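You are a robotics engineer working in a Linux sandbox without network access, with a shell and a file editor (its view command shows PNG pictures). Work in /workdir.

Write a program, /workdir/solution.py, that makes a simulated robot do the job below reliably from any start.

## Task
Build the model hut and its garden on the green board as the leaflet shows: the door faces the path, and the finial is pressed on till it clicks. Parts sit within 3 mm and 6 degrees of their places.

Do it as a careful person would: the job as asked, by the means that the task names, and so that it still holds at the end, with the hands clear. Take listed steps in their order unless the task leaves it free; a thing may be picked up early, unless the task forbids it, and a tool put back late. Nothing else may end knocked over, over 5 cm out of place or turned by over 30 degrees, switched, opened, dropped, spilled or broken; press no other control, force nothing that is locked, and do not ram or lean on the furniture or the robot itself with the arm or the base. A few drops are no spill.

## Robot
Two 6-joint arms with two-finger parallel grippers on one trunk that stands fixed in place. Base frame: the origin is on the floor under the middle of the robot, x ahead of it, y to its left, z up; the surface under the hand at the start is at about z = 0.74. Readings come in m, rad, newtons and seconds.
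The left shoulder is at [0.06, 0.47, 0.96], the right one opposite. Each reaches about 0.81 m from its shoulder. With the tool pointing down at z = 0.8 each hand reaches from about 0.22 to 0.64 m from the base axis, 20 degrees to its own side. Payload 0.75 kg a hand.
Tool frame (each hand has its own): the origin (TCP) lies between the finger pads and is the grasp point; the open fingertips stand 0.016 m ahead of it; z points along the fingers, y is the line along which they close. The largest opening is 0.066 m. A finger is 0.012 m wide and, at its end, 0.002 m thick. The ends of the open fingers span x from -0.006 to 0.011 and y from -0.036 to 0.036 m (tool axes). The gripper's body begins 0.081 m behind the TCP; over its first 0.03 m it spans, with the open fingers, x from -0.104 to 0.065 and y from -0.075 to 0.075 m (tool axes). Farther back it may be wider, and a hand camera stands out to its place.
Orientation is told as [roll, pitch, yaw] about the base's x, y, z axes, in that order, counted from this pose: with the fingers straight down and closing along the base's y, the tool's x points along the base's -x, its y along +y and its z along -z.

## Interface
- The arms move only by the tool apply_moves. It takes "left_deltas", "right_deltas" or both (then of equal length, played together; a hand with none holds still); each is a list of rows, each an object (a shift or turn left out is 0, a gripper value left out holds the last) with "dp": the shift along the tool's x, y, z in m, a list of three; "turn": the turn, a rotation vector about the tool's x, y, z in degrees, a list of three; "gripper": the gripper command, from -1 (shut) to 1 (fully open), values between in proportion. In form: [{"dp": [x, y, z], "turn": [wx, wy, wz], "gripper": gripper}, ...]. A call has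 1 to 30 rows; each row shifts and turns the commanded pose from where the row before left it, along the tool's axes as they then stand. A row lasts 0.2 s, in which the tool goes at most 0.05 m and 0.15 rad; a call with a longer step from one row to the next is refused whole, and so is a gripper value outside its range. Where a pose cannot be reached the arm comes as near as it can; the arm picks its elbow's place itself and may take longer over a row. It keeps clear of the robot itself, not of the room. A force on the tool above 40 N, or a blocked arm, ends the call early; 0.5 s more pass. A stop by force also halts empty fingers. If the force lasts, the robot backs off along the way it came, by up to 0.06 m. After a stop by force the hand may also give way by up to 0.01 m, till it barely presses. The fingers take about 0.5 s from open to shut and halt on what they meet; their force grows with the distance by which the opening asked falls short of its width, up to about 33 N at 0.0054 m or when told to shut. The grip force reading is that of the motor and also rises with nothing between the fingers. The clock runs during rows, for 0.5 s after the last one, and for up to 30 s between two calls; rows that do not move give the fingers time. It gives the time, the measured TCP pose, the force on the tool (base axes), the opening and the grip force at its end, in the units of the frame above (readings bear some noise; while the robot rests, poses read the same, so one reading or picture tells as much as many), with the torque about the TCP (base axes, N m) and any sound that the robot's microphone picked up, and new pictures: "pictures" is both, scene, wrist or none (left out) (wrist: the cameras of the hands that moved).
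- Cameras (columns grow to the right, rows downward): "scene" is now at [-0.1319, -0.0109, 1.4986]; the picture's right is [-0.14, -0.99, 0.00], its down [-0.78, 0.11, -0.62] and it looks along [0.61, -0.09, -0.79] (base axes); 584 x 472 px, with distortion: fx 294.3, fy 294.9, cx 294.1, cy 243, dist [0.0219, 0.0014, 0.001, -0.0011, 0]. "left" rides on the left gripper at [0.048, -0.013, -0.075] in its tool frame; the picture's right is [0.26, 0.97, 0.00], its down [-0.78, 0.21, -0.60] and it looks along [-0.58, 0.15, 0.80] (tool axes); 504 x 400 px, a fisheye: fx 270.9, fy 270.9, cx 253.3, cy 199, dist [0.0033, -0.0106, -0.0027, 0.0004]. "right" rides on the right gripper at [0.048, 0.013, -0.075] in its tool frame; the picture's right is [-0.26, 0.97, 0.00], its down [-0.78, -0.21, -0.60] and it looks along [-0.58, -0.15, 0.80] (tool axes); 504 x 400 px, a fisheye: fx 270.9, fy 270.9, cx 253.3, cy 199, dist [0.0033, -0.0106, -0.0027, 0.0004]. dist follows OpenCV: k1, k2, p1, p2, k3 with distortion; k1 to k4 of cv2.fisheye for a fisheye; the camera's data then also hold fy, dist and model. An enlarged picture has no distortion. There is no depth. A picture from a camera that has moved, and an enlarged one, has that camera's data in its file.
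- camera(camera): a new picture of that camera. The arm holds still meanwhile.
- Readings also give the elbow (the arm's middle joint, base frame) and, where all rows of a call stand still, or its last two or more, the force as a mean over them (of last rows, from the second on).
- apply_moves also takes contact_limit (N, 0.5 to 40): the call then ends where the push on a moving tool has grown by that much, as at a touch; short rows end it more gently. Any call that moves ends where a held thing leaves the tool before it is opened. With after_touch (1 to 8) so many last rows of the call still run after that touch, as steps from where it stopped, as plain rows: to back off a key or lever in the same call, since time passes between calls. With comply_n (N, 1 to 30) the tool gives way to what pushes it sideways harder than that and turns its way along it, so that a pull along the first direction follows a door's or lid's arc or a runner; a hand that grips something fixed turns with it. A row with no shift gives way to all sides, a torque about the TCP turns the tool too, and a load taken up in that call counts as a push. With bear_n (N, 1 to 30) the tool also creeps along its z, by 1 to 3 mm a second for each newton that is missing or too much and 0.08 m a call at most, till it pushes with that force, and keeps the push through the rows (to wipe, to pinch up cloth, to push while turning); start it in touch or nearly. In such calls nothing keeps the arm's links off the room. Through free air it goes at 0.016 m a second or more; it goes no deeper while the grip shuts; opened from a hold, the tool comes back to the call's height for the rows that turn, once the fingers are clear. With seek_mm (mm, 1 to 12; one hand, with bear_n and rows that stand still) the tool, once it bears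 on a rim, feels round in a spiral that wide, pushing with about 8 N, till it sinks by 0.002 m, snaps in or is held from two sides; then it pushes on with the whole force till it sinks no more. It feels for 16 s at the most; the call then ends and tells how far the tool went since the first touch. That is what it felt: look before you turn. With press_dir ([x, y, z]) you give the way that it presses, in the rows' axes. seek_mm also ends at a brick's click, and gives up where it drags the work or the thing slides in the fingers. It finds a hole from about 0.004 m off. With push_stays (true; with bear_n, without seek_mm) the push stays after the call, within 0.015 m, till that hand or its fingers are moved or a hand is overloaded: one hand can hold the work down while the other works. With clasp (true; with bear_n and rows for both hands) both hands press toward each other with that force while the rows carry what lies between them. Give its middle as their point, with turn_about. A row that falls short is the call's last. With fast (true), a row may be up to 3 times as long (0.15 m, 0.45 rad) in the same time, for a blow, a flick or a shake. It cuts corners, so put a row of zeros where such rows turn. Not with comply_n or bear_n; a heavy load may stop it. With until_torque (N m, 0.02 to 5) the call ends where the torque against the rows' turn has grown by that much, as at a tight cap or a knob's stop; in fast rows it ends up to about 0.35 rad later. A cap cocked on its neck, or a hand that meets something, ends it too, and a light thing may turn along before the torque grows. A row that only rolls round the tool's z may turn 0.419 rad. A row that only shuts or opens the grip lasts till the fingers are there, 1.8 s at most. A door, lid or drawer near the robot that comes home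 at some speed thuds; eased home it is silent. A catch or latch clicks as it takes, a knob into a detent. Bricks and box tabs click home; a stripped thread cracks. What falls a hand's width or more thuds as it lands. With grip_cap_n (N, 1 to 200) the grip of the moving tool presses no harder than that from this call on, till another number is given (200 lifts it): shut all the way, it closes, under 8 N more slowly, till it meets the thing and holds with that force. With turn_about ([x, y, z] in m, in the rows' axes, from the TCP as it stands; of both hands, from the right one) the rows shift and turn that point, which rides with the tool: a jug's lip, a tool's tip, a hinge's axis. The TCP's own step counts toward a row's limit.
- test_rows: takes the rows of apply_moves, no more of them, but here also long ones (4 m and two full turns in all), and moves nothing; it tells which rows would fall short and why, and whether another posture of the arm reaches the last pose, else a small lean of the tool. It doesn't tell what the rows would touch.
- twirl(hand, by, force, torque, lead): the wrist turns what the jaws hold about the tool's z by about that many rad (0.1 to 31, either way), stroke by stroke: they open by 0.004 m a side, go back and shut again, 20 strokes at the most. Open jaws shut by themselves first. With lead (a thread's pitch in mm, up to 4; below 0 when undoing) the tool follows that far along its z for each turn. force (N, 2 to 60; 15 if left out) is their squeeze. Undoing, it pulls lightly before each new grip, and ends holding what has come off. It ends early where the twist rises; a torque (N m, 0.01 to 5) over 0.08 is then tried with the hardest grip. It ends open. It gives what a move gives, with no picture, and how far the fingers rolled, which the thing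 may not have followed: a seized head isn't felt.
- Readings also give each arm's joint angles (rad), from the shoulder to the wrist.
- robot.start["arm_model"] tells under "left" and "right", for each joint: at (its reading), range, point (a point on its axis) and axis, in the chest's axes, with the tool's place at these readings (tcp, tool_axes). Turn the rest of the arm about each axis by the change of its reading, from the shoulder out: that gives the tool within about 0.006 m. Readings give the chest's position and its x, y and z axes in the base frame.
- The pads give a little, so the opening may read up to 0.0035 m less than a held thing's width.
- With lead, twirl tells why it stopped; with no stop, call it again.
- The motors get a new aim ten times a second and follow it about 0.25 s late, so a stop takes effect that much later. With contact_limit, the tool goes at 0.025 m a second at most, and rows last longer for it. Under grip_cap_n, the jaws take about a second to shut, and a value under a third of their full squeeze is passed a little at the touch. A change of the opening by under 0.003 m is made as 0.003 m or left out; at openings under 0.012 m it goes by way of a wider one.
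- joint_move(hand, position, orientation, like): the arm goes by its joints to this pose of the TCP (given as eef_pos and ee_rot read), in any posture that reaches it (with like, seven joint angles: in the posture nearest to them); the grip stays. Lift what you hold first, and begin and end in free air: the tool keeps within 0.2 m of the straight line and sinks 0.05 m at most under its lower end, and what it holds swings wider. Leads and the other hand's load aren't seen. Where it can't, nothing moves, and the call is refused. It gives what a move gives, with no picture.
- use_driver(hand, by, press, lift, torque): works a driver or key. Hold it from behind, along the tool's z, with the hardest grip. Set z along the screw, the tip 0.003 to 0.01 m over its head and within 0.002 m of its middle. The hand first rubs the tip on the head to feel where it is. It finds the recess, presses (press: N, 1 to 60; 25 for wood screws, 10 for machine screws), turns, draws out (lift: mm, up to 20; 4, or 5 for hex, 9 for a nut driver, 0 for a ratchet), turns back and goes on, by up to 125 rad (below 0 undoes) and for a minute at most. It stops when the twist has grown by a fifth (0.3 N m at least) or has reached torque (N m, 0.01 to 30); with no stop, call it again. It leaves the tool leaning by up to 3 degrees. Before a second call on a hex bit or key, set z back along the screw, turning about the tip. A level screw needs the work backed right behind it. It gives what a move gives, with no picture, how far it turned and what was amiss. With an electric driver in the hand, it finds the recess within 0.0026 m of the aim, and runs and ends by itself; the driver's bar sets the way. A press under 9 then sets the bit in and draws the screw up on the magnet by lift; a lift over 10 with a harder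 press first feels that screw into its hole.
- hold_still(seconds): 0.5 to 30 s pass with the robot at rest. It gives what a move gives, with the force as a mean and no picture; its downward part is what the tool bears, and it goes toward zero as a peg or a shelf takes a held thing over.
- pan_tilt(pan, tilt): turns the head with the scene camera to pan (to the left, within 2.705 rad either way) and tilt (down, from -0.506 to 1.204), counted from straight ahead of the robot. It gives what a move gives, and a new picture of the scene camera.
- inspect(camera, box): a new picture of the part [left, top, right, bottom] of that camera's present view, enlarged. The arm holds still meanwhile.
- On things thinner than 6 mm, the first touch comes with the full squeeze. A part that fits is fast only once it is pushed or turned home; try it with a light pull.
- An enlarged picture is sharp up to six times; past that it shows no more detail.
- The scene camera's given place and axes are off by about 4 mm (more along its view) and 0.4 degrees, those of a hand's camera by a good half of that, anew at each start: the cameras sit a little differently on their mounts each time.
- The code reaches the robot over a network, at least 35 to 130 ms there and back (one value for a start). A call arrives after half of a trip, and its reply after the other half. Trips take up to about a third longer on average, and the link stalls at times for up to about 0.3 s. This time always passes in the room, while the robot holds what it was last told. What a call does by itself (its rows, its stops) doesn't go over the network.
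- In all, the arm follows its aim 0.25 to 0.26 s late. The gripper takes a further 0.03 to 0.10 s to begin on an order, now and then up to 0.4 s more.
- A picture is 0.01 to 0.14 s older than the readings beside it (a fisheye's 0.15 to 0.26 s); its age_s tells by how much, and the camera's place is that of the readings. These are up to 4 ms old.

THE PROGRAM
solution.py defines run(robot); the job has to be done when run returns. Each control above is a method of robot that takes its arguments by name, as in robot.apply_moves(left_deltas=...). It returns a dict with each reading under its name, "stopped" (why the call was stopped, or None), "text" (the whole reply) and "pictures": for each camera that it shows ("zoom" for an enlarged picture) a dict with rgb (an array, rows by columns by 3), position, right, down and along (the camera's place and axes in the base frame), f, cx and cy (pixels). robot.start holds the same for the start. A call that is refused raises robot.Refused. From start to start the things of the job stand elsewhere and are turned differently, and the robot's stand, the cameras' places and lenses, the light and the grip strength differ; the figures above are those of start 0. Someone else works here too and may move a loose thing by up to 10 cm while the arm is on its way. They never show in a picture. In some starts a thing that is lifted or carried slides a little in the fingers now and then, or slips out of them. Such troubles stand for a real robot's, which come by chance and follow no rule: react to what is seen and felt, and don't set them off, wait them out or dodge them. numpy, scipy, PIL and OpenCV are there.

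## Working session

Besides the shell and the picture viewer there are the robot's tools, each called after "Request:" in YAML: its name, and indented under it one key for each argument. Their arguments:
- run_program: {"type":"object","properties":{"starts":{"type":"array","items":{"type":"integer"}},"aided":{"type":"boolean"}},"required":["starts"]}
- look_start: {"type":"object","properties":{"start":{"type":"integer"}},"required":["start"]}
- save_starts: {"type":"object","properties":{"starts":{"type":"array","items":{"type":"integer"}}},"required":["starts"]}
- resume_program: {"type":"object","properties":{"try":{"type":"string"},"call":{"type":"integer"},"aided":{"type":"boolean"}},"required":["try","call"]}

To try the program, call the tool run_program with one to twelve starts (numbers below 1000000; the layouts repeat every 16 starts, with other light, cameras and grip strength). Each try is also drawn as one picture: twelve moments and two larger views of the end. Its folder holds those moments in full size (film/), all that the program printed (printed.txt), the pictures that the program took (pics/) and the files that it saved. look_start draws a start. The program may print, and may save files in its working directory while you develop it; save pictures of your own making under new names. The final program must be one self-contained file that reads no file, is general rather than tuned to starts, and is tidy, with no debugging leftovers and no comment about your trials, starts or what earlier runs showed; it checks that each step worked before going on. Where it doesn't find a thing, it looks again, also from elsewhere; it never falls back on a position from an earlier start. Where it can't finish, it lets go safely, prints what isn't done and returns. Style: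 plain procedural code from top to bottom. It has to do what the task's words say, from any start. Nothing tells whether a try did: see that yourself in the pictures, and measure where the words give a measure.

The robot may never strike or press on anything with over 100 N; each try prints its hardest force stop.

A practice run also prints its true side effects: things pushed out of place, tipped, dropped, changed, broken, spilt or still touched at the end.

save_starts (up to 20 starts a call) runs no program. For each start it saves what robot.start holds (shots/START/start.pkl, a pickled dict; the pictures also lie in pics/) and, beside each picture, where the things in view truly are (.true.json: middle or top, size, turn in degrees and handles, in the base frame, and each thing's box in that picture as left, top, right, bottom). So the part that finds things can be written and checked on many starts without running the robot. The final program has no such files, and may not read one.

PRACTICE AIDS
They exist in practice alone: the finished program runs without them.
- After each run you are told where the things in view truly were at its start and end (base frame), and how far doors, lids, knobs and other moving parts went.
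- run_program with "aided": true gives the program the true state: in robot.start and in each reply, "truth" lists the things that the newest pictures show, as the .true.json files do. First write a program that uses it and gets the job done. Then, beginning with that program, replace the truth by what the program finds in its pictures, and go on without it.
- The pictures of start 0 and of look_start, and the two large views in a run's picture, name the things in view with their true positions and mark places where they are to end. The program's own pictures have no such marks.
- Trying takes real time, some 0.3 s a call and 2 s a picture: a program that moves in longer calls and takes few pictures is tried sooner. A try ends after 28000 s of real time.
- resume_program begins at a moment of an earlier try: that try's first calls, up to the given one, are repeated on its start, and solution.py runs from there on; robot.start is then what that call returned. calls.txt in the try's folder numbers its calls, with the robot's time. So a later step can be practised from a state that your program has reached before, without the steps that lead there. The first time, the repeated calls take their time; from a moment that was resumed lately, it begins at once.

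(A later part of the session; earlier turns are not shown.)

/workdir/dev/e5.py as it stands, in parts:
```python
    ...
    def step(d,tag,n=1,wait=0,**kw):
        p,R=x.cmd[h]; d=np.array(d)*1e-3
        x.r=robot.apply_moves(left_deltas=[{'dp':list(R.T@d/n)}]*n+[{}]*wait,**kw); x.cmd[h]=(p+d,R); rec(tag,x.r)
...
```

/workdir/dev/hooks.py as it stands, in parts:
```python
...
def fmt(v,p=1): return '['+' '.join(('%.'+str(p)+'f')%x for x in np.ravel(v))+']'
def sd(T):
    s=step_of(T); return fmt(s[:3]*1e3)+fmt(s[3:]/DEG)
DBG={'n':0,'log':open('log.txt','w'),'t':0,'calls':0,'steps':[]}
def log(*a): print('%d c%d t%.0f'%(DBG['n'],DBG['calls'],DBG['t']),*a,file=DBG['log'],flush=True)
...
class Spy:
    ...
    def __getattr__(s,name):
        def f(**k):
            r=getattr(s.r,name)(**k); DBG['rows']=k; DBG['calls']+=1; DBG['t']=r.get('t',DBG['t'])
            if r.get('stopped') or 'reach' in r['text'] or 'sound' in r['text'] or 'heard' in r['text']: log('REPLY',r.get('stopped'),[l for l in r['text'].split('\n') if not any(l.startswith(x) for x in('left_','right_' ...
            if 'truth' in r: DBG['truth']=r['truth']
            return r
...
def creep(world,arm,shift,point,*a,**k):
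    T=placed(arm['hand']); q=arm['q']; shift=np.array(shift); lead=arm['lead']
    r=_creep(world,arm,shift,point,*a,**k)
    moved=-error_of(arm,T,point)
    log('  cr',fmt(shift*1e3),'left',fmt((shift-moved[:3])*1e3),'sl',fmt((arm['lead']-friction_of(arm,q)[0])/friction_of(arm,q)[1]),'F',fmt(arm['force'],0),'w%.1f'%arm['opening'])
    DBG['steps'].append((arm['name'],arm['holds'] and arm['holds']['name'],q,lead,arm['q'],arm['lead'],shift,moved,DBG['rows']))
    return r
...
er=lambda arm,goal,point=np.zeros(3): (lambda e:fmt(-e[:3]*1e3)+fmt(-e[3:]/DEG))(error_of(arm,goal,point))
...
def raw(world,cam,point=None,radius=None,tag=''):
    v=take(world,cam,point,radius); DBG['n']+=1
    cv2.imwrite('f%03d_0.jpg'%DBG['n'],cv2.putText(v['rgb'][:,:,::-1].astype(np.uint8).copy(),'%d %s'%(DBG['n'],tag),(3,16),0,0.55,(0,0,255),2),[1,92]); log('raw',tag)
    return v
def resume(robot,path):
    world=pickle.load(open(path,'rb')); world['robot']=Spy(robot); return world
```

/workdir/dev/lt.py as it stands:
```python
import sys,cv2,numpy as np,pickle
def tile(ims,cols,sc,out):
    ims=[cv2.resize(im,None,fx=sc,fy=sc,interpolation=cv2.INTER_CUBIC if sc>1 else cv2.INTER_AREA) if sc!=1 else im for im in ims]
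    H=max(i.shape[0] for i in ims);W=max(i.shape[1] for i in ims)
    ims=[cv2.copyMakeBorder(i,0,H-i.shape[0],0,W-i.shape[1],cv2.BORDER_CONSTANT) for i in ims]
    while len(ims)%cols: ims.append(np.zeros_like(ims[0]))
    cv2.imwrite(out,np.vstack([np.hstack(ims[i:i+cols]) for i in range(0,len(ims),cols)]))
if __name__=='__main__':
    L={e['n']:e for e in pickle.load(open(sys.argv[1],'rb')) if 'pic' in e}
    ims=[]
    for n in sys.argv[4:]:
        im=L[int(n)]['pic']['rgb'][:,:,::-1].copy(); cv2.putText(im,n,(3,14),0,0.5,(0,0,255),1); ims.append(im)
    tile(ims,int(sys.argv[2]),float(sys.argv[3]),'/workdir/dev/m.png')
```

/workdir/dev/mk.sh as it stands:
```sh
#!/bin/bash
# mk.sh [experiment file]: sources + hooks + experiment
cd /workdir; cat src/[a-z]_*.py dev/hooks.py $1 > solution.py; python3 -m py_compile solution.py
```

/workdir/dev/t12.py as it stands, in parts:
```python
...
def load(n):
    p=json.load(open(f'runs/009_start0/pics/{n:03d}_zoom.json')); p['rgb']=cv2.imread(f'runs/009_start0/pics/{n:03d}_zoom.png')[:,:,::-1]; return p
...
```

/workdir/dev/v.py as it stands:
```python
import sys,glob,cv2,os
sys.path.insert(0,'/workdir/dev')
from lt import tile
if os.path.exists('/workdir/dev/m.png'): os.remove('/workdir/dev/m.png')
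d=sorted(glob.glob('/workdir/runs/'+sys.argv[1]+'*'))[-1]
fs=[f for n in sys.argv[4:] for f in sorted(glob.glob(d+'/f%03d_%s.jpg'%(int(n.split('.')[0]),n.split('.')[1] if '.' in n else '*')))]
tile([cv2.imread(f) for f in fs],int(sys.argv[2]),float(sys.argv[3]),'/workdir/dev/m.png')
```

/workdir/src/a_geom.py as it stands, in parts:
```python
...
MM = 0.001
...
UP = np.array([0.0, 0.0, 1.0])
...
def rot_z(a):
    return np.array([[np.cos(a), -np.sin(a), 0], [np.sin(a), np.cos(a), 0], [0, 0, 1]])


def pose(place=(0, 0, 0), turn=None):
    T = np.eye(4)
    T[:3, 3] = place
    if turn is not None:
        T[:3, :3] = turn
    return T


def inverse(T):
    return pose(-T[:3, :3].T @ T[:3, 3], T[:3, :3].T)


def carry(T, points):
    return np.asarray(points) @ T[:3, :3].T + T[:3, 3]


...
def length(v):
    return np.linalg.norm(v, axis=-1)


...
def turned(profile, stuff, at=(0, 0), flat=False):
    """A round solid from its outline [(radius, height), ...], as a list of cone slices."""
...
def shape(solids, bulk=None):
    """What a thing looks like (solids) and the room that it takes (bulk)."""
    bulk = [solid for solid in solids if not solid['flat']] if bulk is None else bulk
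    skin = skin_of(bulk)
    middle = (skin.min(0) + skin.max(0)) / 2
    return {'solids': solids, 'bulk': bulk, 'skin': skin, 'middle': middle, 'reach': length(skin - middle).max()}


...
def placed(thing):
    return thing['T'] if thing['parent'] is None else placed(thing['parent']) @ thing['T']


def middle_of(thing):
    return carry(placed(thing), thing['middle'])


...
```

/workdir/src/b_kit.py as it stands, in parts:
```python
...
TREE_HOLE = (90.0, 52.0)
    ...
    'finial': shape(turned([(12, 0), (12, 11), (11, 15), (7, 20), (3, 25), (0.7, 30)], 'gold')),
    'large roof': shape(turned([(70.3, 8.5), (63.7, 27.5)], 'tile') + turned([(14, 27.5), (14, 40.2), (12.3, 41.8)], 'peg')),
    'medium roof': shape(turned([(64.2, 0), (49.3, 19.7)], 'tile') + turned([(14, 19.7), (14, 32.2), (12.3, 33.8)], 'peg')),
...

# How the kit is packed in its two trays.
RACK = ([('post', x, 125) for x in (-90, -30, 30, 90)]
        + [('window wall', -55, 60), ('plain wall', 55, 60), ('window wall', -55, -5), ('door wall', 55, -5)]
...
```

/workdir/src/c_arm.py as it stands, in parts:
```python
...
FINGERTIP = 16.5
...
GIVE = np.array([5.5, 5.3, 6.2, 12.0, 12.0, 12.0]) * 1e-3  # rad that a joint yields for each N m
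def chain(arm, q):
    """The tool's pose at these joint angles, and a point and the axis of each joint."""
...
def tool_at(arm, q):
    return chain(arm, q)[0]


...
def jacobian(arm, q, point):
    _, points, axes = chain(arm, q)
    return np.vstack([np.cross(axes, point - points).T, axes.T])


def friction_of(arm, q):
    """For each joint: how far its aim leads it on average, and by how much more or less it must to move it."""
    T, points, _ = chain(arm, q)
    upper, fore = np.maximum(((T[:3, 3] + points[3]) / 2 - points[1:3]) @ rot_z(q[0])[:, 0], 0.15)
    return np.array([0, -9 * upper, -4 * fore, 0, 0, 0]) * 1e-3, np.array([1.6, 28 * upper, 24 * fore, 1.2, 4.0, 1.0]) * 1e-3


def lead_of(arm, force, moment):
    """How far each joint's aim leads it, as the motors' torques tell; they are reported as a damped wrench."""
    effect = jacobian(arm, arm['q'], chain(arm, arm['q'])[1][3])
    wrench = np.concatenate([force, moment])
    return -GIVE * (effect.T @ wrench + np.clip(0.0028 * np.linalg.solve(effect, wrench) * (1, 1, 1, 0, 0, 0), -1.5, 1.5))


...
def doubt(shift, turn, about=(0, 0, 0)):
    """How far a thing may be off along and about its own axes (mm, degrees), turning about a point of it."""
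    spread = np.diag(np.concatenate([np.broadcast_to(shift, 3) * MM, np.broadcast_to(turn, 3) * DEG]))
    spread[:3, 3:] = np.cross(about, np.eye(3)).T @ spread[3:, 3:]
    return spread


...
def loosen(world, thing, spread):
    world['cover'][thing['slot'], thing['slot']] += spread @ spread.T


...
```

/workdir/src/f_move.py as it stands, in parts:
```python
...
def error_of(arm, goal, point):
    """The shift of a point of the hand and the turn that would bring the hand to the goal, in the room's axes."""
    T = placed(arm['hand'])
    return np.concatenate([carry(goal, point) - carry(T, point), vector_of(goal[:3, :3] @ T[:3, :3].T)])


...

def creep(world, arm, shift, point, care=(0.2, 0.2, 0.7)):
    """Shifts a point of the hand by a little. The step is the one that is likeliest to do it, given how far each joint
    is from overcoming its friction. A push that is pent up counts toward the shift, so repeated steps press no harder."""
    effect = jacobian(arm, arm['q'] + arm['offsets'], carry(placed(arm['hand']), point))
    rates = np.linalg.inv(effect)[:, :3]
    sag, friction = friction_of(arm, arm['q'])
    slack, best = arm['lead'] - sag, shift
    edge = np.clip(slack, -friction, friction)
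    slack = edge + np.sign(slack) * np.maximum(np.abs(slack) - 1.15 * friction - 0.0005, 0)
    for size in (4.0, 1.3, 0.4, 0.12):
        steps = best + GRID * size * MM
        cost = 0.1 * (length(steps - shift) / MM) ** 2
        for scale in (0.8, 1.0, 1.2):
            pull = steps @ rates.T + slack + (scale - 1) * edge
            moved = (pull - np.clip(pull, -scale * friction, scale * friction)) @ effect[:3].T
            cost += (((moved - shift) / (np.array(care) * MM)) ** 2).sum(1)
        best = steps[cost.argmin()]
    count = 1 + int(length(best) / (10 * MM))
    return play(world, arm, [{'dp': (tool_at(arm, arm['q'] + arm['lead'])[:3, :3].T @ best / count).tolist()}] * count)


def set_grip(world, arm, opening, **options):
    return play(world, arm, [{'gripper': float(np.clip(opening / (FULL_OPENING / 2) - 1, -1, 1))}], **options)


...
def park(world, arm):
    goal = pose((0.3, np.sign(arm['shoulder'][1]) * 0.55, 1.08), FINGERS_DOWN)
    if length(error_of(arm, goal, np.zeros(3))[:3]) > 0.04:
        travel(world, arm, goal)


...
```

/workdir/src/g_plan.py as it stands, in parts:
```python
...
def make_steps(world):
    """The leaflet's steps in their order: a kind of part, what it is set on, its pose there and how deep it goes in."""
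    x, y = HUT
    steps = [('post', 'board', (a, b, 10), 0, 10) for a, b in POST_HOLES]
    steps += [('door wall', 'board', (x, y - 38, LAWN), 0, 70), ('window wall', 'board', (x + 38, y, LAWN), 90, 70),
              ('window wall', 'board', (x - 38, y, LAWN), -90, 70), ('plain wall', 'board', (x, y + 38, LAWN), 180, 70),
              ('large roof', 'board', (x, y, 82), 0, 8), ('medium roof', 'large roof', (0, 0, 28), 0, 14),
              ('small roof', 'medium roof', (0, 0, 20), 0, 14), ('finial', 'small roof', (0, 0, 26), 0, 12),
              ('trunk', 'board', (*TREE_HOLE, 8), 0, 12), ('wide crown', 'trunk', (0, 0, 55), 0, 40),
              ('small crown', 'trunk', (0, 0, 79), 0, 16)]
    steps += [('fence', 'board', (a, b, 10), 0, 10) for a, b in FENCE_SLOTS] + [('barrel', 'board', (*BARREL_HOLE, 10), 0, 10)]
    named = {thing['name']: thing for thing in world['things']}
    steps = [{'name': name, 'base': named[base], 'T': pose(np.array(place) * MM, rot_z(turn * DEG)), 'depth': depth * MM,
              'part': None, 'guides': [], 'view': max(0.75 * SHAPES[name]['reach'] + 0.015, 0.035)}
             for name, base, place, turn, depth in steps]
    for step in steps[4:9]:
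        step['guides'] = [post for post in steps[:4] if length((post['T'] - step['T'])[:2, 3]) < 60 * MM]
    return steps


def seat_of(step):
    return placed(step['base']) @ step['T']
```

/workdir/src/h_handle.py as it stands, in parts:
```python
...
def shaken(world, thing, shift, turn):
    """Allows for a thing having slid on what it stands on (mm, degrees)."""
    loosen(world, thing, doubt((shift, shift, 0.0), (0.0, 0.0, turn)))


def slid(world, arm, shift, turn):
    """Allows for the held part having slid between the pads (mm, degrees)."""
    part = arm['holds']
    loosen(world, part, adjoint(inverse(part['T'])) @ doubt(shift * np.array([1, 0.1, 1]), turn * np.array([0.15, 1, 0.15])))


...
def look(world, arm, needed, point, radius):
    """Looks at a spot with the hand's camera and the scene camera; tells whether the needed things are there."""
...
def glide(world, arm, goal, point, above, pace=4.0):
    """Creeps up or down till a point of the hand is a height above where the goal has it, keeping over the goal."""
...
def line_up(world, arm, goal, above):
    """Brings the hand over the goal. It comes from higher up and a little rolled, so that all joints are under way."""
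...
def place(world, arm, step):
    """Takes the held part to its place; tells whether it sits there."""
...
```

View /workdir/dev/m.png

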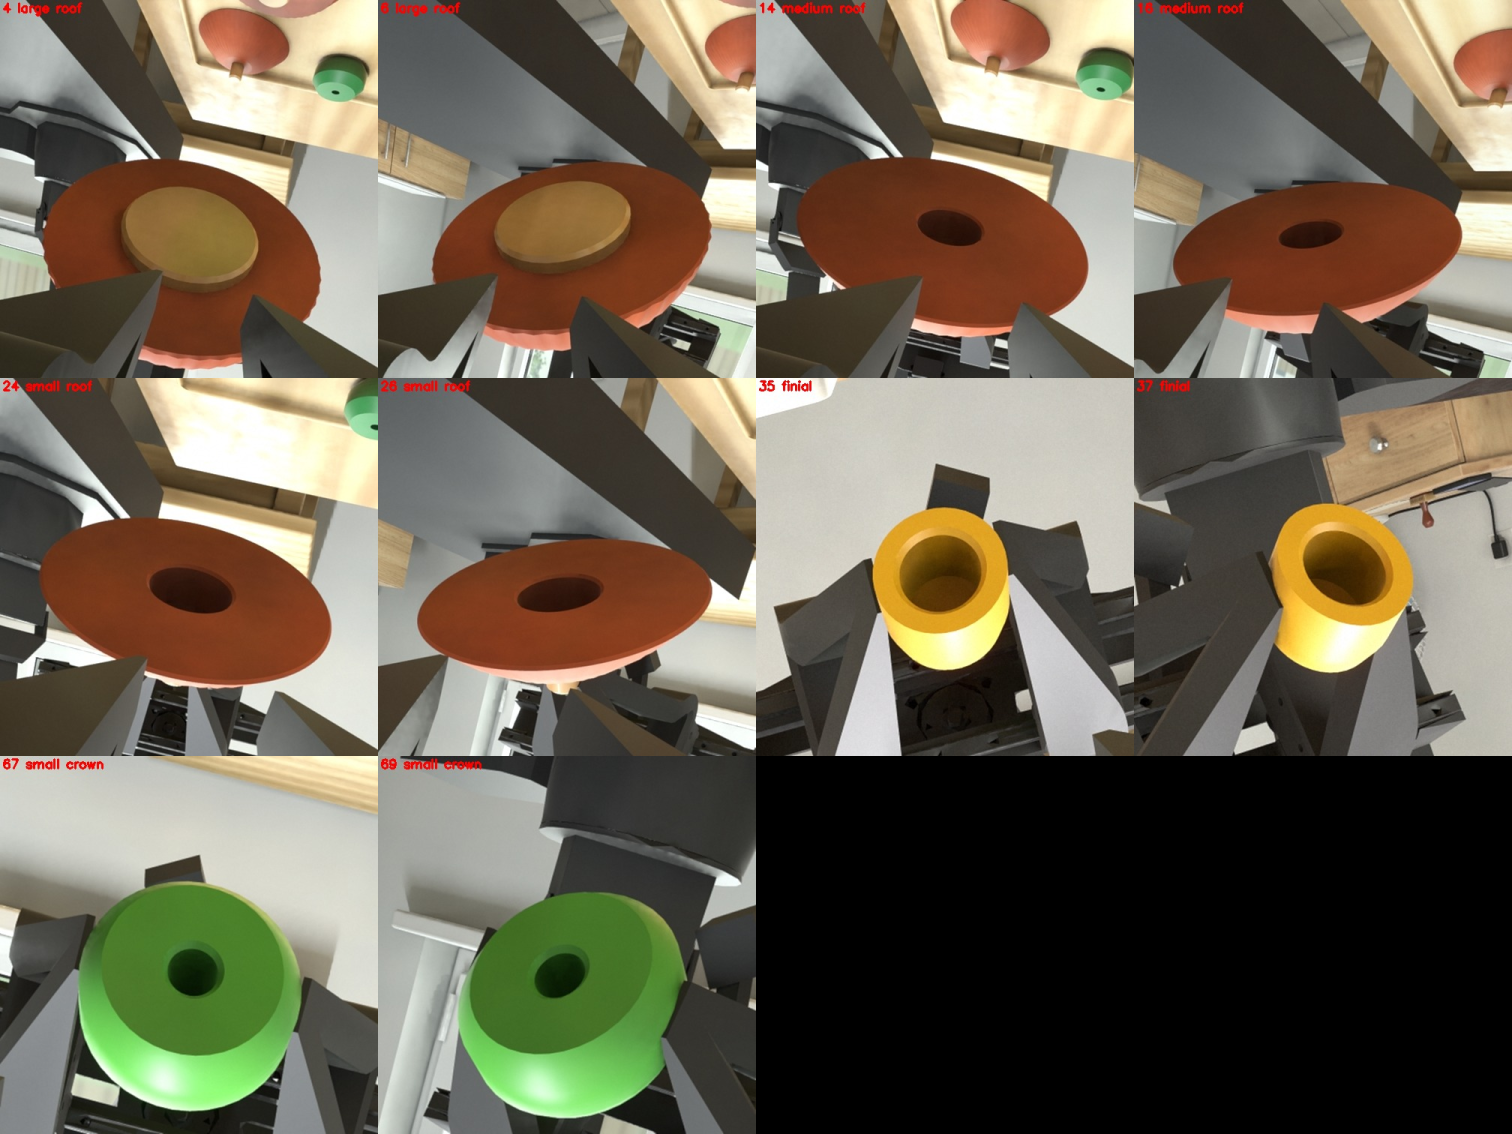

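```bash
cd /workdir; L=runs/017_start2/log.txt; awk '/> place finial/{f=1} /> pick right trunk/{f=0} f' $L | cut -c1-150 | tail -22; awk '/> place trunk/{f=1} /> pick right wide/{f=0} f' $L | grep -E 'peck|fit' | cut -c1-140 | head -16; grep -i -c click runs/017_start2/calls.txt; ls runs/017_start2/film
```

```text
40 c232 t1141   cr [-0.3 0.8 8.0] left [0.2 -0.2 1.1] sl [-0.5 0.6 -1.3 -0.9 0.9 0.2] F [-10 12 -4] w22.9
40 c233 t1142   cr [0.2 -0.2 1.7] left [-0.1 0.5 -0.6] sl [-0.4 0.6 -1.3 -0.7 0.9 0.1] F [-10 12 -4] w22.9
40 c233 t1142 > line_up [0.2 -0.8 6.6][0.9 0.3 0.4]
40 c234 t1145 < line_up True [-1.7 0.1 7.5][-0.1 -0.0 -0.8]
41 c237 t1145 fit ['l', 'l', 's'] True 0.6s finial 0.64/119 [-0.0 -0.1 0.1][-0.2 0.0 0.0] small roof 0.56/67 [-0.0 0.0 -0.0][0.0 0.0 0.0]
41 c237 t1145 > peck [-1.7 -0.0 7.7][-0.1 -0.2 -0.8]
41 c238 t1147   cr [1.7 0.0 -2.0] left [-0.1 0.3 0.1] sl [1.1 -0.3 1.3 -0.5 -0.9 -0.5] F [10 -12 3] w22.9
41 c239 t1149   cr [-0.1 0.3 -2.0] left [-0.6 0.5 -1.5] sl [0.9 -0.0 1.0 -0.5 -0.9 -0.9] F [7 -8 2] w22.9
41 c240 t1150   cr [-0.6 0.5 -2.0] left [0.2 0.0 0.8] sl [0.8 -0.1 0.9 -0.5 -0.0 -0.7] F [6 -8 1] w22.9
41 c241 t1152   cr [0.2 0.0 -3.0] left [-1.4 0.5 -1.4] sl [-0.1 0.2 1.3 0.1 -1.0 0.1] F [7 -8 3] w22.9
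41 c242 t1154   cr [-1.4 0.5 -3.0] left [0.8 -1.9 -0.3] sl [0.3 -0.2 0.5 0.1 0.9 0.2] F [5 -5 -1] w22.9
41 c243 t1155   cr [0.0 -0.0 -3.0] left [-1.2 0.9 -1.3] sl [0.2 0.1 1.6 0.1 -0.7 -0.5] F [8 -10 4] w22.9
41 c243 t1155 < peck True [0.5 1.0 -3.7][-0.8 -0.6 -0.2]
41 c243 t1155 > push_home 
41 c244 t1157   cr [0.0 0.0 -6.0] left [0.1 0.5 -0.6] sl [-0.4 0.7 1.4 0.5 -0.9 0.4] F [4 -5 4] w22.9
41 c245 t1158   cr [0.1 0.2 -4.4] left [-0.0 0.3 0.1] sl [0.1 1.2 -0.7 0.5 -0.8 0.2] F [-10 11 1] w22.9
41 c246 t1160   cr [0.0 0.2 -3.0] left [-1.2 1.0 -2.8] sl [0.3 1.8 -0.4 0.8 -0.6 -0.0] F [-12 13 2] w22.9
41 c247 t1162   cr [-0.6 0.6 -5.0] left [-1.1 1.5 -5.2] sl [0.0 1.8 -0.4 0.4 -0.1 0.2] F [-13 14 2] w22.9
41 c247 t1162 < push_home -0.0016 [2.2 -1.1 -13.6][-0.9 -0.8 -0.1]
42 c252 t1166 fit ['l', 'l', 's'] True 0.8s finial 0.75/134 [0.5 1.1 -0.6][0.2 0.2 -0.2] small roof 0.80/210 [0.0 0.8 -0.2][0.1 0.1 -0.2]
42 c252 t1166 < place True [0.4 0.3 -0.4][0.0 0.1 0.0]
42 c252 t1166 DUMP 11
46 c281 t1210 fit ['r', 'r', 's'] True 0.9s trunk 0.91/168 [-0.0 -0.4 -0.2][0.1 -0.2 0.0] board 0.85/694 [0.0 -0.3 -0.0][0.0 0.0 0.1]
47 c285 t1214 fit ['r', 'r', 's'] True 0.6s trunk 0.94/153 [0.2 -0.2 -0.2][0.0 -0.1 0.0] board 0.86/625 [-0.0 -0.0 -0.0][0.0 0.0 0.0]
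47 c285 t1214 > peck [-1.7 -1.6 5.9][-0.3 0.3 -0.3]
47 c291 t1224 < peck False [0.8 -0.2 -1.4][-0.5 0.7 -0.1]
48 c296 t1228 fit ['r', 'r', 's'] True 0.6s trunk 0.92/167 [0.1 -0.1 -0.1][0.1 -0.1 0.0] board 0.84/641 [0.0 -0.0 0.0][0.0 0.0 -0.0]
48 c296 t1228 > peck [-0.9 -0.1 9.8][-0.2 -0.1 -0.5]
48 c308 t1248 < peck False [0.5 0.2 -1.0][0.1 -0.6 -0.5]
49 c312 t1250 fit ['r', 'r', 's'] True 0.6s trunk 0.92/164 [0.1 -0.1 -0.3][0.1 -0.1 0.0] board 0.85/641 [-0.0 0.0 0.0][0.0 0.0 -0.0]
49 c312 t1250 > peck [-0.9 1.2 6.0][-0.1 -0.3 -0.2]
49 c324 t1270 < peck False [0.6 0.4 -1.1][0.0 -0.5 -0.2]
50 c331 t1277 fit ['r', 'r', 's'] True 0.5s trunk 0.92/167 [-0.1 0.0 0.2][0.0 0.0 0.0] board 0.86/641 [0.0 -0.0 -0.0][0.0 0.0 -0.0]
50 c331 t1277 > peck [0.9 -0.5 6.7][-0.3 -0.0 -0.1]
50 c343 t1297 < peck False [1.1 -0.4 -3.1][-0.1 -0.8 -0.6]
51 c348 t1300 fit ['r', 'r', 's'] True 0.5s trunk 0.92/159 [-0.1 -0.1 0.0][0.0 -0.0 0.0] board 0.86/634 [-0.0 -0.0 -0.0][0.0 0.0 0.0]
51 c348 t1300 > peck [-1.9 2.2 5.8][-0.4 -0.1 -0.2]
51 c361 t1322 < peck False [1.6 0.2 1.4][-0.0 -0.8 -0.3]
0
00_0s.png
01_56s.png
02_121s.png
03_181s.png
04_289s.png
05_451s.png
06_691s.png
07_904s.png
08_1116s.png
09_1303s.png
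10_1605s.png
11_1917s.png
```

View /workdir/runs/017_start2/film.png

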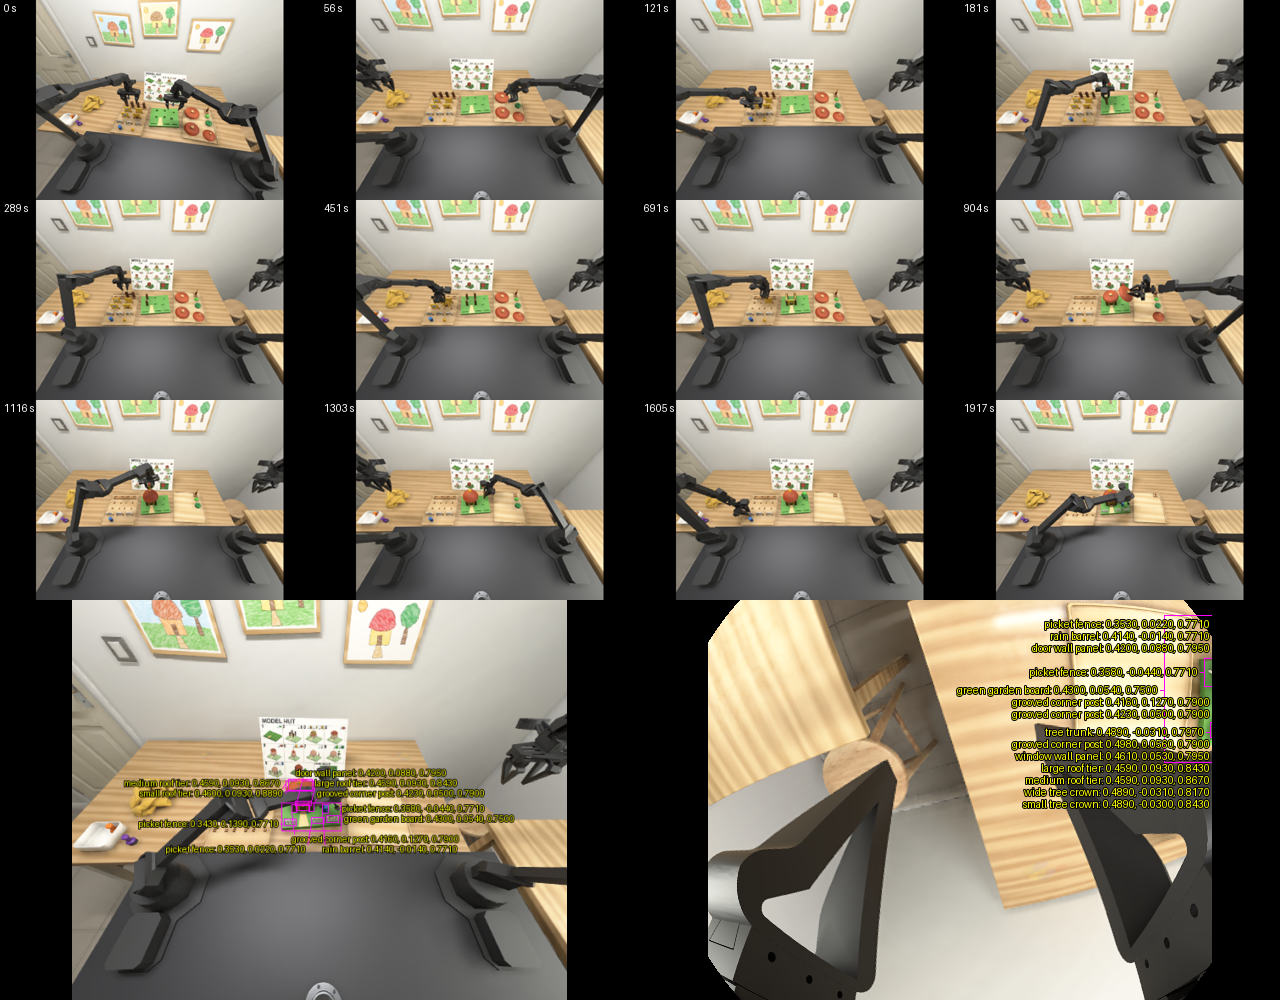

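```bash
cd /workdir; grep 'DUMP' runs/017_start2/log.txt | tr '\n' ';'; cat > dev/a9.py <<'E'
exec(open('/workdir/dev/dv.py').read())
w=pickle.load(open('/workdir/runs/016_start2/w7.pkl','rb')); arms={a['name']:a for a in w['arms']}
S=[s for f in sys.argv[1:] for g in glob.glob('/workdir/runs/'+f+'*/steps.pkl') for s in pickle.load(open(g,'rb'))]
for name in sorted({str(s[1]) for s in S}):
    out=[]
    for j in (1,2):
        for sg in (-1,1):
            v=[]
            for s in S:
                if str(s[1])==name and (s[4]-s[2])[j]*sg>0.004:
                    arm=arms[s[0]]; sag,f=friction_of(arm,s[4]); J=jacobian(arm,s[4],tool_at(arm,s[4])[:3,3])
                    v.append((s[5]-sag-sg*f)[j]/(GIVE[j]*J[2,j]))
            out.append('%.1f(%d)'%(np.median(v),len(v)) if v else '-')
    print(name,out)
E
python3 dev/a9.py 016 017
```

```text
7 c34 t822 DUMP held 8;10 c54 t847 DUMP 8;17 c87 t908 DUMP held 9;20 c110 t938 DUMP 9;27 c140 t992 DUMP held 10;31 c178 t1042 DUMP 10;38 c210 t1108 DUMP held 11;42 c252 t1166 DUMP 11;45 c277 t1206 DUMP held 12;57 c430 t1411 DUMP 12;60 c453 t1442 DUMP held 13;63 c487 t1491 DUMP 13;70 c522 t1554 DUMP held 14;73 c543 t1580 DUMP 14;76 c569 t1620 DUMP held 15;80 c609 t1676 DUMP 15;83 c631 t1706 DUMP held 16;86 c662 t1754 DUMP 16;89 c691 t1796 DUMP held 17;92 c719 t1837 DUMP 17;95 c743 t1873 DUMP held 18;98 c771 t1917 DUMP 18;None ['-', '-0.5(75)', '1.6(11)', '-2.4(23)']
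barrel ['3.6(4)', '-1.4(5)', '1.4(5)', '-1.4(3)']
door wall ['1.0(5)', '-0.3(15)', '2.0(12)', '-0.3(16)']
fence ['1.9(12)', '-0.6(15)', '2.8(11)', '-1.6(7)']
finial ['2.4(4)', '-1.1(2)', '1.1(6)', '-1.2(8)']
large roof ['-5.8(2)', '0.3(2)', '4.0(6)', '0.4(3)']
medium roof ['3.0(5)', '-', '7.2(1)', '0.2(5)']
plain wall ['1.3(3)', '-0.3(11)', '2.6(8)', '-0.8(26)']
post ['0.9(7)', '-0.9(37)', '1.0(63)', '-0.3(27)']
small crown ['1.4(2)', '0.2(1)', '3.8(2)', '-0.6(4)']
small roof ['0.4(6)', '-', '0.7(5)', '-0.0(13)']
trunk ['1.1(1)', '-0.6(9)', '1.0(27)', '-1.3(32)']
wide crown ['1.8(3)', '-0.4(3)', '0.2(4)', '-0.6(11)']
window wall ['1.5(10)', '-0.3(19)', '1.6(15)', '-0.4(51)']
```

```bash
cd /workdir; python3 - <<'E'
p='/workdir/src/c_arm.py'; s=open(p).read()
a=s.index("def friction_of"); b=s.index("def lead_of")
s=s[:a]+'''def friction_of(arm, q):
    """For each joint: how far its aim leads it on average, and by how much more or less it must to move it."""
    T, points, _ = chain(arm, q)
    upper, fore = np.maximum(((T[:3, 3] + points[3]) / 2 - points[1:3]) @ rot_z(q[0])[:, 0], 0.15)
    weight = 0.0 if arm['holds'] is None else WEIGHTS.get(arm['holds']['name'], 0.15)
    sag = np.array([0, -9 * upper, -4 * fore, 0, 0, 0]) * 1e-3 + GIVE * jacobian(arm, q, T[:3, 3])[2] * weight
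    return sag, np.array([1.6, 30 * upper, 28 * fore, 1.2, 4.0, 1.0]) * 1e-3


'''+s[b:]
open(p,'w').write(s)
p='/workdir/src/b_kit.py'; s=open(p).read()
s=s.replace("""    'large roof': shape(turned([(70.3, 8.5), (63.7, 27.5)], 'tile') + turned([(14, 27.5), (14, 40.2), (12.3, 41.8)], 'peg')),""",
"""    'large roof': shape(turned([(32.5, 0), (34, 1.5), (34, 8.5)], 'peg') + turned([(70.3, 8.5), (63.7, 27.5)], 'tile')
                        + turned([(14, 27.5), (14, 40.2), (12.3, 41.8)], 'peg')),""")
s=s.replace("\n# How the kit is packed","WEIGHTS = {'large roof': 1.5, 'medium roof': 1.1, 'small roof': 0.5}  # in N\n\n# How the kit is packed")
open(p,'w').write(s)
p='/workdir/src/f_move.py'; s=open(p).read()
s=s.replace("def creep(world, arm, shift, point, care=(0.2, 0.2, 0.7)):","def creep(world, arm, shift, point, push=0.0):")
s=s.replace('''A push that is pent up counts toward the shift, so repeated steps press no harder."""''','''A push that is pent up counts toward the shift, so repeated steps press no harder;
    push is the force with which the point is to bear on what is under it."""''')
s=s.replace("    slack, best = arm['lead'] - sag, shift\n","    slack, best = arm['lead'] - sag + GIVE * effect[2] * push, shift - UP * push * 2 * MM\n")
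s=s.replace("cost = 0.1 * (length(steps - shift) / MM) ** 2","cost = 0.1 * (length(steps - shift) / (MM + 0.5 * MM * push)) ** 2")
s=s.replace("(np.array(care) * MM)","(np.array([0.2, 0.2, 0.7]) * MM)")
s=s.replace("for size in (4.0, 1.3, 0.4, 0.12):","for size in (12.0, 4.0, 1.3, 0.4, 0.12):")
open(p,'w').write(s)
p='/workdir/src/g_plan.py'; s=open(p).read()
s=s.replace("(*TREE_HOLE, 8), 0, 12)","(*TREE_HOLE, 10), 0, 10)")
open(p,'w').write(s)
p='/workdir/dev/hooks.py'; s=open(p).read()
a=s.index("            if r.get('stopped') or 'reach'"); b=s.index("            if 'truth' in r")
s=s[:a]+'''            odd=[l for l in r['text'].split('\\n') if l and not any(l.startswith(x) for x in('left_','right_','chest','head','t:','left joints allow','right joints allow'))] if name=='apply_moves' else []
            if r.get('stopped') or odd: log('REPLY',r.get('stopped'),odd,[(k,r[k]) for k in r if not k.startswith(('left','right','chest','head','t','pict','stopped'))])
'''+s[b:]
s=s.replace("log('  cr',fmt(shift*1e3),","log('  cr',fmt(shift*1e3),a,k or '',")
open(p,'w').write(s)
E
cat > dev/e13.py <<'E'
def run(robot):
    world=resume(robot,'/workdir/runs/017_start2/h11.pkl'); step=world['steps'][11]; arm=world['arms'][0]
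    global release
    old=release
    def release(world,arm,base):
        part=arm['holds']; foot=part['T'][:3,3]; goal=placed(arm['hand'])
        for push in (3,6,9,12,16,20,25,30):
            creep(world,arm,error_of(arm,goal,foot)[:3]*(1,1,0),foot,push); log('!push',push,er(arm,goal,foot),fmt(arm['force']),world['reply']['left_moment'])
            if push in (3,16,30): slid(world,arm,1,1); look(world,arm,[part],middle_of(part),0.03); log('!',sd(inverse(seat_of(step))@placed(part)))
        for push in (15,3,0): creep(world,arm,error_of(arm,goal,foot)[:3]*(1,1,0),foot,push); log('!push',push,er(arm,goal,foot),fmt(arm['force']))
        old(world,arm,base)
    place(world,arm,step); print(world['reply'].keys())
    park(world,arm); raw(world,world['head'],middle_of(step['part']),0.05)
E
dev/mk.sh dev/e13.py
```

```text
(no output)
```

Request:
resume_program:
  try: "017_start2"
  call: 702

```text
start 2: the program ran to its end; ended at 1166 s after 43 calls; force stops 0; side effects: none; picture: runs/018_start2/film.png
truly, at the start (base frame, m): green garden board middle [0.43, 0.054, 0.75], turned -85.0 degrees; grooved corner post middle [0.52, 0.445, 0.784], turned -90.0 degrees; grooved corner post middle [0.52, 0.385, 0.784], turned -90.0 degrees; grooved corner post middle [0.52, 0.325, 0.784], turned -90.0 degrees; grooved corner post middle [0.52, 0.265, 0.784], turned -90.0 degrees; plain wall panel middle [0.455, 0.3, 0.779], turned -90.0 degrees; window wall panel middle [0.39, 0.41, 0.779], turned -90.0 degrees; window wall panel middle [0.455, 0.41, 0.779], turned -90.0 degrees; door wall panel middle [0.39, 0.3, 0.779], turned -90.0 degrees; large roof tier middle [0.508, -0.203, 0.765], turned -94.0 degrees; medium roof tier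 middle [0.343, -0.188, 0.761], turned -94.0 degrees; small roof tier middle [0.302, -0.322, 0.763], turned -94.0 degrees; tree trunk middle [0.544, -0.346, 0.791], turned -94.0 degrees; wide tree crown middle [0.411, -0.339, 0.756], turned -94.0 degrees; small tree crown middle [0.487, -0.342, 0.758], turned -94.0 degrees; rain barrel middle [0.27, 0.41, 0.765], turned -90.0 degrees
truly, at the end (base frame, m): green garden board middle [0.43, 0.054, 0.75], turned -85.0 degrees; grooved corner post middle [0.416, 0.127, 0.79], turned -175.0 degrees; grooved corner post middle [0.422, 0.051, 0.79], turned -85.0 degrees; grooved corner post middle [0.498, 0.056, 0.79], turned 95.0 degrees; window wall panel middle [0.461, 0.053, 0.795], turned 5.0 degrees; door wall panel middle [0.419, 0.088, 0.795], turned -85.0 degrees; large roof tier middle [0.458, 0.093, 0.843], turned -175.0 degrees; medium roof tier middle [0.458, 0.093, 0.867], turned 170.0 degrees; small roof tier middle [0.458, 0.092, 0.889], turned -174.0 degrees; tree trunk middle [0.544, -0.346, 0.791], turned -94.0 degrees; wide tree crown middle [0.411, -0.339, 0.756], turned -94.0 degrees; small tree crown middle [0.487, -0.342, 0.758], turned -94.0 degrees; rain barrel middle [0.268, 0.411, 0.765], turned -90.0 degrees; picket fence middle [0.323, 0.438, 0.765], turned -90.0 degrees; picket fence middle [0.323, 0.355, 0.765], turned -90.0 degrees; picket fence middle [0.323, 0.272, 0.765], turned -90.0 degrees
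dict_keys(['stopped', 'text', 't', 'left_eef_pos', 'left_ee_rot', 'left_force', 'left_mean force', 'left_moment', 'left_gripper_width', 'left_grasp_force', 'left_joint angles', 'left_elbow', 'right_eef_pos', 'right_ee_rot', 'right_force', 'right_mean force', 'right_moment', 'right_gripper_width', 'right_grasp_force', 'right_joint angles', 'right_elbow', "left joints allow a turn about the tool's z of", 'chest position', 'chest axes', 'head pan, tilt', 'pictures'])
```

```bash
cd /workdir; L=runs/018_start2/log.txt; grep -E '!|REPLY|peck|home|place' $L | cut -c1-220; python3 dev/v.py 018 4 0.75 $(grep -E 'fit|raw' $L | tail -4 | cut -d' ' -f1 | sed 's/$/.1/' | head -3) $(grep raw $L | cut -d' ' -f1)
```

```text
0 c0 t0 > place finial
2 c9 t1119 > peck [-1.7 -0.1 5.7][0.3 0.1 -0.2]
2 c13 t1127 < peck True [0.4 0.5 -7.0][0.7 0.5 0.2]
2 c13 t1127 > push_home 
2 c16 t1132 < push_home -0.0021 [1.1 -0.9 -14.1][0.2 0.1 0.4]
2 c17 t1133 !push 3 [0.2 -0.1 -0.0][-0.1 -0.1 -0.0] [-5.8 5.4 5.6] [0.13, 0.1, 0.07]
3 c20 t1133 ! [1.0 1.2 -1.7][-0.2 0.2 -164.6]
3 c21 t1136 !push 6 [-0.1 -0.1 0.1][-0.0 0.0 0.0] [-2.9 3.5 3.2] [-0.21, -0.18, -0.08]
3 c22 t1137 !push 9 [-0.2 -0.1 0.2][-0.0 0.0 0.0] [-2.3 3.3 2.9] [-0.17, -0.09, -0.03]
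3 c23 t1139 !push 12 [-0.5 0.2 -0.2][-0.7 -1.0 -0.0] [11.8 -12.6 12.8] [0.1, 0.21, 0.02]
3 c24 t1141 !push 16 [-0.4 0.2 -0.1][-0.7 -1.0 0.0] [4.4 -4.3 11.2] [-0.04, 0.06, 0.02]
4 c27 t1141 ! [0.6 0.5 -1.7][0.9 1.2 -164.5]
4 c28 t1143 !push 20 [-1.4 0.3 -4.2][-1.4 -1.9 0.1] [11.9 -11.8 16.5] [0.12, 0.3, 0.06]
4 c29 t1145 !push 25 [-1.4 0.4 -4.2][-2.6 -3.4 0.0] [12.2 -12.6 28.6] [0.33, 0.61, 0.11]
4 c30 t1147 !push 30 [-1.9 0.8 -3.8][-3.1 -4.1 -0.1] [15.0 -15.6 31.9] [0.34, 0.69, 0.16]
6 c33 t1147 ! [-0.9 1.5 -2.3][5.0 8.6 -164.3]
6 c34 t1150 !push 15 [-2.4 1.1 -3.8][-1.3 -2.4 0.3] [-4.8 7.8 13.6]
6 c35 t1152 !push 3 [-2.4 -0.4 -2.9][0.4 0.1 0.2] [-11.3 13.5 -1.2]
6 c36 t1154 !push 0 [-0.9 -1.3 -3.5][0.1 -0.0 0.1] [-0.8 0.2 5.3]
7 c41 t1158 < place True [0.6 0.1 -0.7][-0.0 0.1 0.0]
```

View /workdir/dev/m.png

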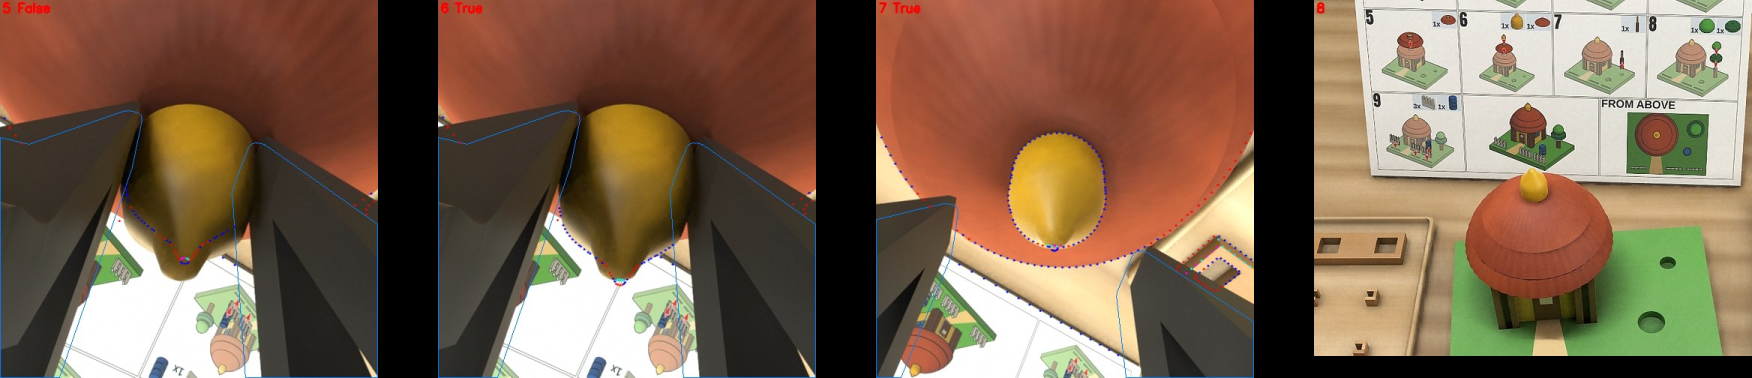

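```bash
cd /workdir; python3 - <<'E'
p='/workdir/dev/hooks.py'; s=open(p).read()
s=s.replace("            if 'truth' in r:","            print(DBG['calls'],name,r['text'],file=DBG.setdefault('texts',open('texts.txt','a')),flush=True)\n            if 'truth' in r:")
open(p,'w').write(s)
E
cat > dev/e13.py <<'E'
def tr(): log('!truth',[(t['name'][:12],t['centre'],t['size'],t.get('foot_top_z')) for t in DBG.get('truth',[]) if 'fin' in t['name'] or 'small roof' in t['name']])
def run(robot):
    world=resume(robot,'/workdir/runs/017_start2/h11.pkl'); step=world['steps'][11]; arm=world['arms'][0]
    place(world,arm,step); part=step['part']; raw(world,arm['camera']); tr()
    set_grip(world,arm,12)
    R=placed(arm['hand'])[:3,:3]; tip=np.array([0,0,FINGERTIP*MM]); goal=pose(carry(placed(part),(0,0,0.0205)),R)@pose(-tip)
    line_up(world,arm,goal,0.015); look(world,arm,[part],middle_of(part),0.03); tr()
    goal=pose(carry(placed(part),(0,0,0.0205)),R)@pose(-tip); glide(world,arm,goal,tip,0.001)
    for push in (3,6,10,14,18,22,26,30,34):
        creep(world,arm,error_of(arm,goal,tip)[:3]*(1,1,0),tip,push); log('!push',push,er(arm,goal,tip),fmt(arm['force']),arm['opening'])
    for push in (15,3,0): creep(world,arm,error_of(arm,goal,tip)[:3]*(1,1,0),tip,push)
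    glide(world,arm,goal,tip,0.03,8); shaken(world,world['board'],1,0.3); loosen(world,part,doubt(1,1))
    look(world,arm,[part],middle_of(part),0.03); log('!',sd(inverse(seat_of(step))@placed(part))); raw(world,arm['camera']); tr()
    park(world,arm); raw(world,world['head'],middle_of(step['part']),0.05); tr()
E
dev/mk.sh dev/e13.py
```

```text
(no output)
```

Request:
resume_program:
  try: "017_start2"
  call: 702
  aided: true

```text
start 2: the program ran to its end; ended at 1183 s after 54 calls; force stops 1, the hardest at 40 N; side effects: none; picture: runs/019_start2/film.png
truly, at the start (base frame, m): green garden board middle [0.43, 0.054, 0.75], turned -85.0 degrees; grooved corner post middle [0.52, 0.445, 0.784], turned -90.0 degrees; grooved corner post middle [0.52, 0.385, 0.784], turned -90.0 degrees; grooved corner post middle [0.52, 0.325, 0.784], turned -90.0 degrees; grooved corner post middle [0.52, 0.265, 0.784], turned -90.0 degrees; plain wall panel middle [0.455, 0.3, 0.779], turned -90.0 degrees; window wall panel middle [0.39, 0.41, 0.779], turned -90.0 degrees; window wall panel middle [0.455, 0.41, 0.779], turned -90.0 degrees; door wall panel middle [0.39, 0.3, 0.779], turned -90.0 degrees; large roof tier middle [0.508, -0.203, 0.765], turned -94.0 degrees; medium roof tier middle [0.343, -0.188, 0.761], turned -94.0 degrees; small roof tier middle [0.302, -0.322, 0.763], turned -94.0 degrees; tree trunk middle [0.544, -0.346, 0.791], turned -94.0 degrees; wide tree crown middle [0.411, -0.339, 0.756], turned -94.0 degrees; small tree crown middle [0.487, -0.342, 0.758], turned -94.0 degrees; rain barrel middle [0.27, 0.41, 0.765], turned -90.0 degrees
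truly, at the end (base frame, m): green garden board middle [0.43, 0.054, 0.75], turned -85.0 degrees; grooved corner post middle [0.415, 0.127, 0.79], turned -175.0 degrees; grooved corner post middle [0.421, 0.051, 0.79], turned -86.0 degrees; grooved corner post middle [0.498, 0.056, 0.79], turned 95.0 degrees; window wall panel middle [0.461, 0.053, 0.795], turned 5.0 degrees; door wall panel middle [0.418, 0.088, 0.795], turned -85.0 degrees; large roof tier middle [0.459, 0.093, 0.843], turned -175.0 degrees; medium roof tier middle [0.46, 0.094, 0.867], turned 169.0 degrees; small roof tier middle [0.46, 0.093, 0.889], turned -175.0 degrees; tree trunk middle [0.544, -0.346, 0.791], turned -94.0 degrees; wide tree crown middle [0.411, -0.339, 0.756], turned -94.0 degrees; small tree crown middle [0.487, -0.342, 0.758], turned -94.0 degrees; rain barrel middle [0.268, 0.411, 0.765], turned -90.0 degrees; picket fence middle [0.323, 0.438, 0.765], turned -90.0 degrees; picket fence middle [0.323, 0.355, 0.765], turned -90.0 degrees; picket fence middle [0.323, 0.272, 0.765], turned -90.0 degrees
```

```bash
cd /workdir; L=runs/019_start2/log.txt; grep -E '!|REPLY|peck|home|place' $L | cut -c1-260; sed -E 's/[-0-9.]+//g' runs/019_start2/texts.txt | cut -c1-160 | sort | uniq -c | sort -n | head -14;  python3 dev/v.py 019 4 0.75 $(grep -E 'fit|raw' $L | tail -5 | cut -d' ' -f1 | sed 's/$/.1/' | head -3) $(grep raw $L | tail -1| cut -d' ' -f1)
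```

```text
0 c0 t0 > place finial
2 c9 t1119 > peck [-2.2 -0.1 6.6][0.4 0.2 -0.3]
2 c14 t1128 < peck True [0.9 0.2 -5.5][0.4 0.2 0.0]
2 c14 t1128 > push_home 
2 c18 t1135 < push_home -0.0021 [1.9 -0.9 -14.1][0.3 0.0 -0.1]
3 c23 t1140 < place True [0.6 0.4 -0.4][0.0 0.1 0.0]
4 c24 t1140 !truth [('small roof t', [0.46, 0.093, 0.889], [0.1, 0.1, 0.038], [0.87, 0.908])]
5 c29 t1145 !truth [('small roof t', [0.46, 0.093, 0.889], [0.1, 0.1, 0.038], [0.87, 0.908])]
5 c34 t1154 !push 3 [-0.1 -0.2 1.7][-0.4 -0.1 -0.3] [3.9 -4.9 1.2] 11.9
5 c35 t1156 !push 6 [0.0 -0.2 1.7][-0.4 -0.1 -0.3] [-0.2 -0.2 0.5] 11.9
5 c36 t1158 !push 10 [-1.6 1.5 -1.9][-1.4 -1.5 0.3] [13.4 -15.2 9.1] 13.0
5 c37 t1159 !push 14 [-1.4 0.7 -1.9][-1.6 -1.7 0.3] [2.8 -3.0 8.8] 13.0
5 c38 t1161 REPLY None ['heard: snap'] [('heard', 'snap')]
5 c38 t1161 !push 18 [-2.1 0.7 -4.2][-2.6 -3.0 0.1] [8.7 -9.3 17.5] 13.899999999999999
5 c39 t1162 !push 22 [-2.1 0.6 -4.3][-2.6 -3.0 0.1] [-2.7 4.0 15.3] 13.899999999999999
5 c40 t1164 !push 26 [-2.1 0.0 -5.9][-3.7 -4.5 0.2] [9.7 -10.7 29.8] 15.1
5 c41 t1166 !push 30 [-2.2 0.0 -5.9][-3.7 -4.5 0.2] [2.6 -2.1 25.9] 15.1
5 c42 t1167 REPLY stopped in row 4 (left hand): the force on the tool passed its limit at 40 N (the readings are from after the stop); the commanded pose is now the measured one ['stops so far: 1, the hardest at 40 N', 'stopped in row 4 (left hand): the force 
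5 c42 t1167 !push 34 [-3.6 -1.1 -5.4][-4.6 -5.7 0.1] [11.6 -12.5 36.1] 14.399999999999999
5 c43 t1169 REPLY stopped in row 3 (left hand): the held thing left the tool; the commanded pose is now the measured one ['stops so far: 1, the hardest at 40 N', 'stopped in row 3 (left hand): the held thing left the tool; the commanded pose is now the measure
5 c44 t1170 REPLY None ['stops so far: 1, the hardest at 40 N'] [('stops so far', '1, the hardest at 40 N')]
5 c45 t1172 REPLY None ['stops so far: 1, the hardest at 40 N'] [('stops so far', '1, the hardest at 40 N')]
5 c46 t1174 REPLY None ['stops so far: 1, the hardest at 40 N'] [('stops so far', '1, the hardest at 40 N')]
5 c47 t1175 REPLY None ['stops so far: 1, the hardest at 40 N'] [('stops so far', '1, the hardest at 40 N')]
5 c48 t1177 REPLY None ['stops so far: 1, the hardest at 40 N'] [('stops so far', '1, the hardest at 40 N')]
6 c51 t1177 ! [0.3 0.5 -1.1][-0.1 -0.0 0.0]
7 c52 t1177 !truth [('small roof t', [0.46, 0.093, 0.889], [0.1, 0.1, 0.038], [0.87, 0.909])]
7 c53 t1183 REPLY None ['stops so far: 1, the hardest at 40 N'] [('stops so far', '1, the hardest at 40 N')]
8 c54 t1183 !truth [('small roof t', [0.46, 0.093, 0.889], [0.1, 0.1, 0.038], [0.87, 0.909])]
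      1 heard: snap
      1 stopped in row  (left hand): the force on the tool passed its limit at  N (the readings are from after the stop); the commanded pose is now the measured one
      1 stopped in row  (left hand): the held thing left the tool; the commanded pose is now the measured one
      7  camera taken
      8 stops so far: , the hardest at  N
     11  inspect  times; it has an f, cx and cy of its own
     34 left_mean force: [, , ]
     34 right_mean force: [, , ]
     36  apply_moves t: 
     36 chest axes: [[, , ], [, , ], [, , ]]
     36 chest position: [, , ]
     36 head pan, tilt: [, ]
     36 left joints allow a turn about the tool's z of: [, ]
     36 left_ee_rot: [, , ]
```

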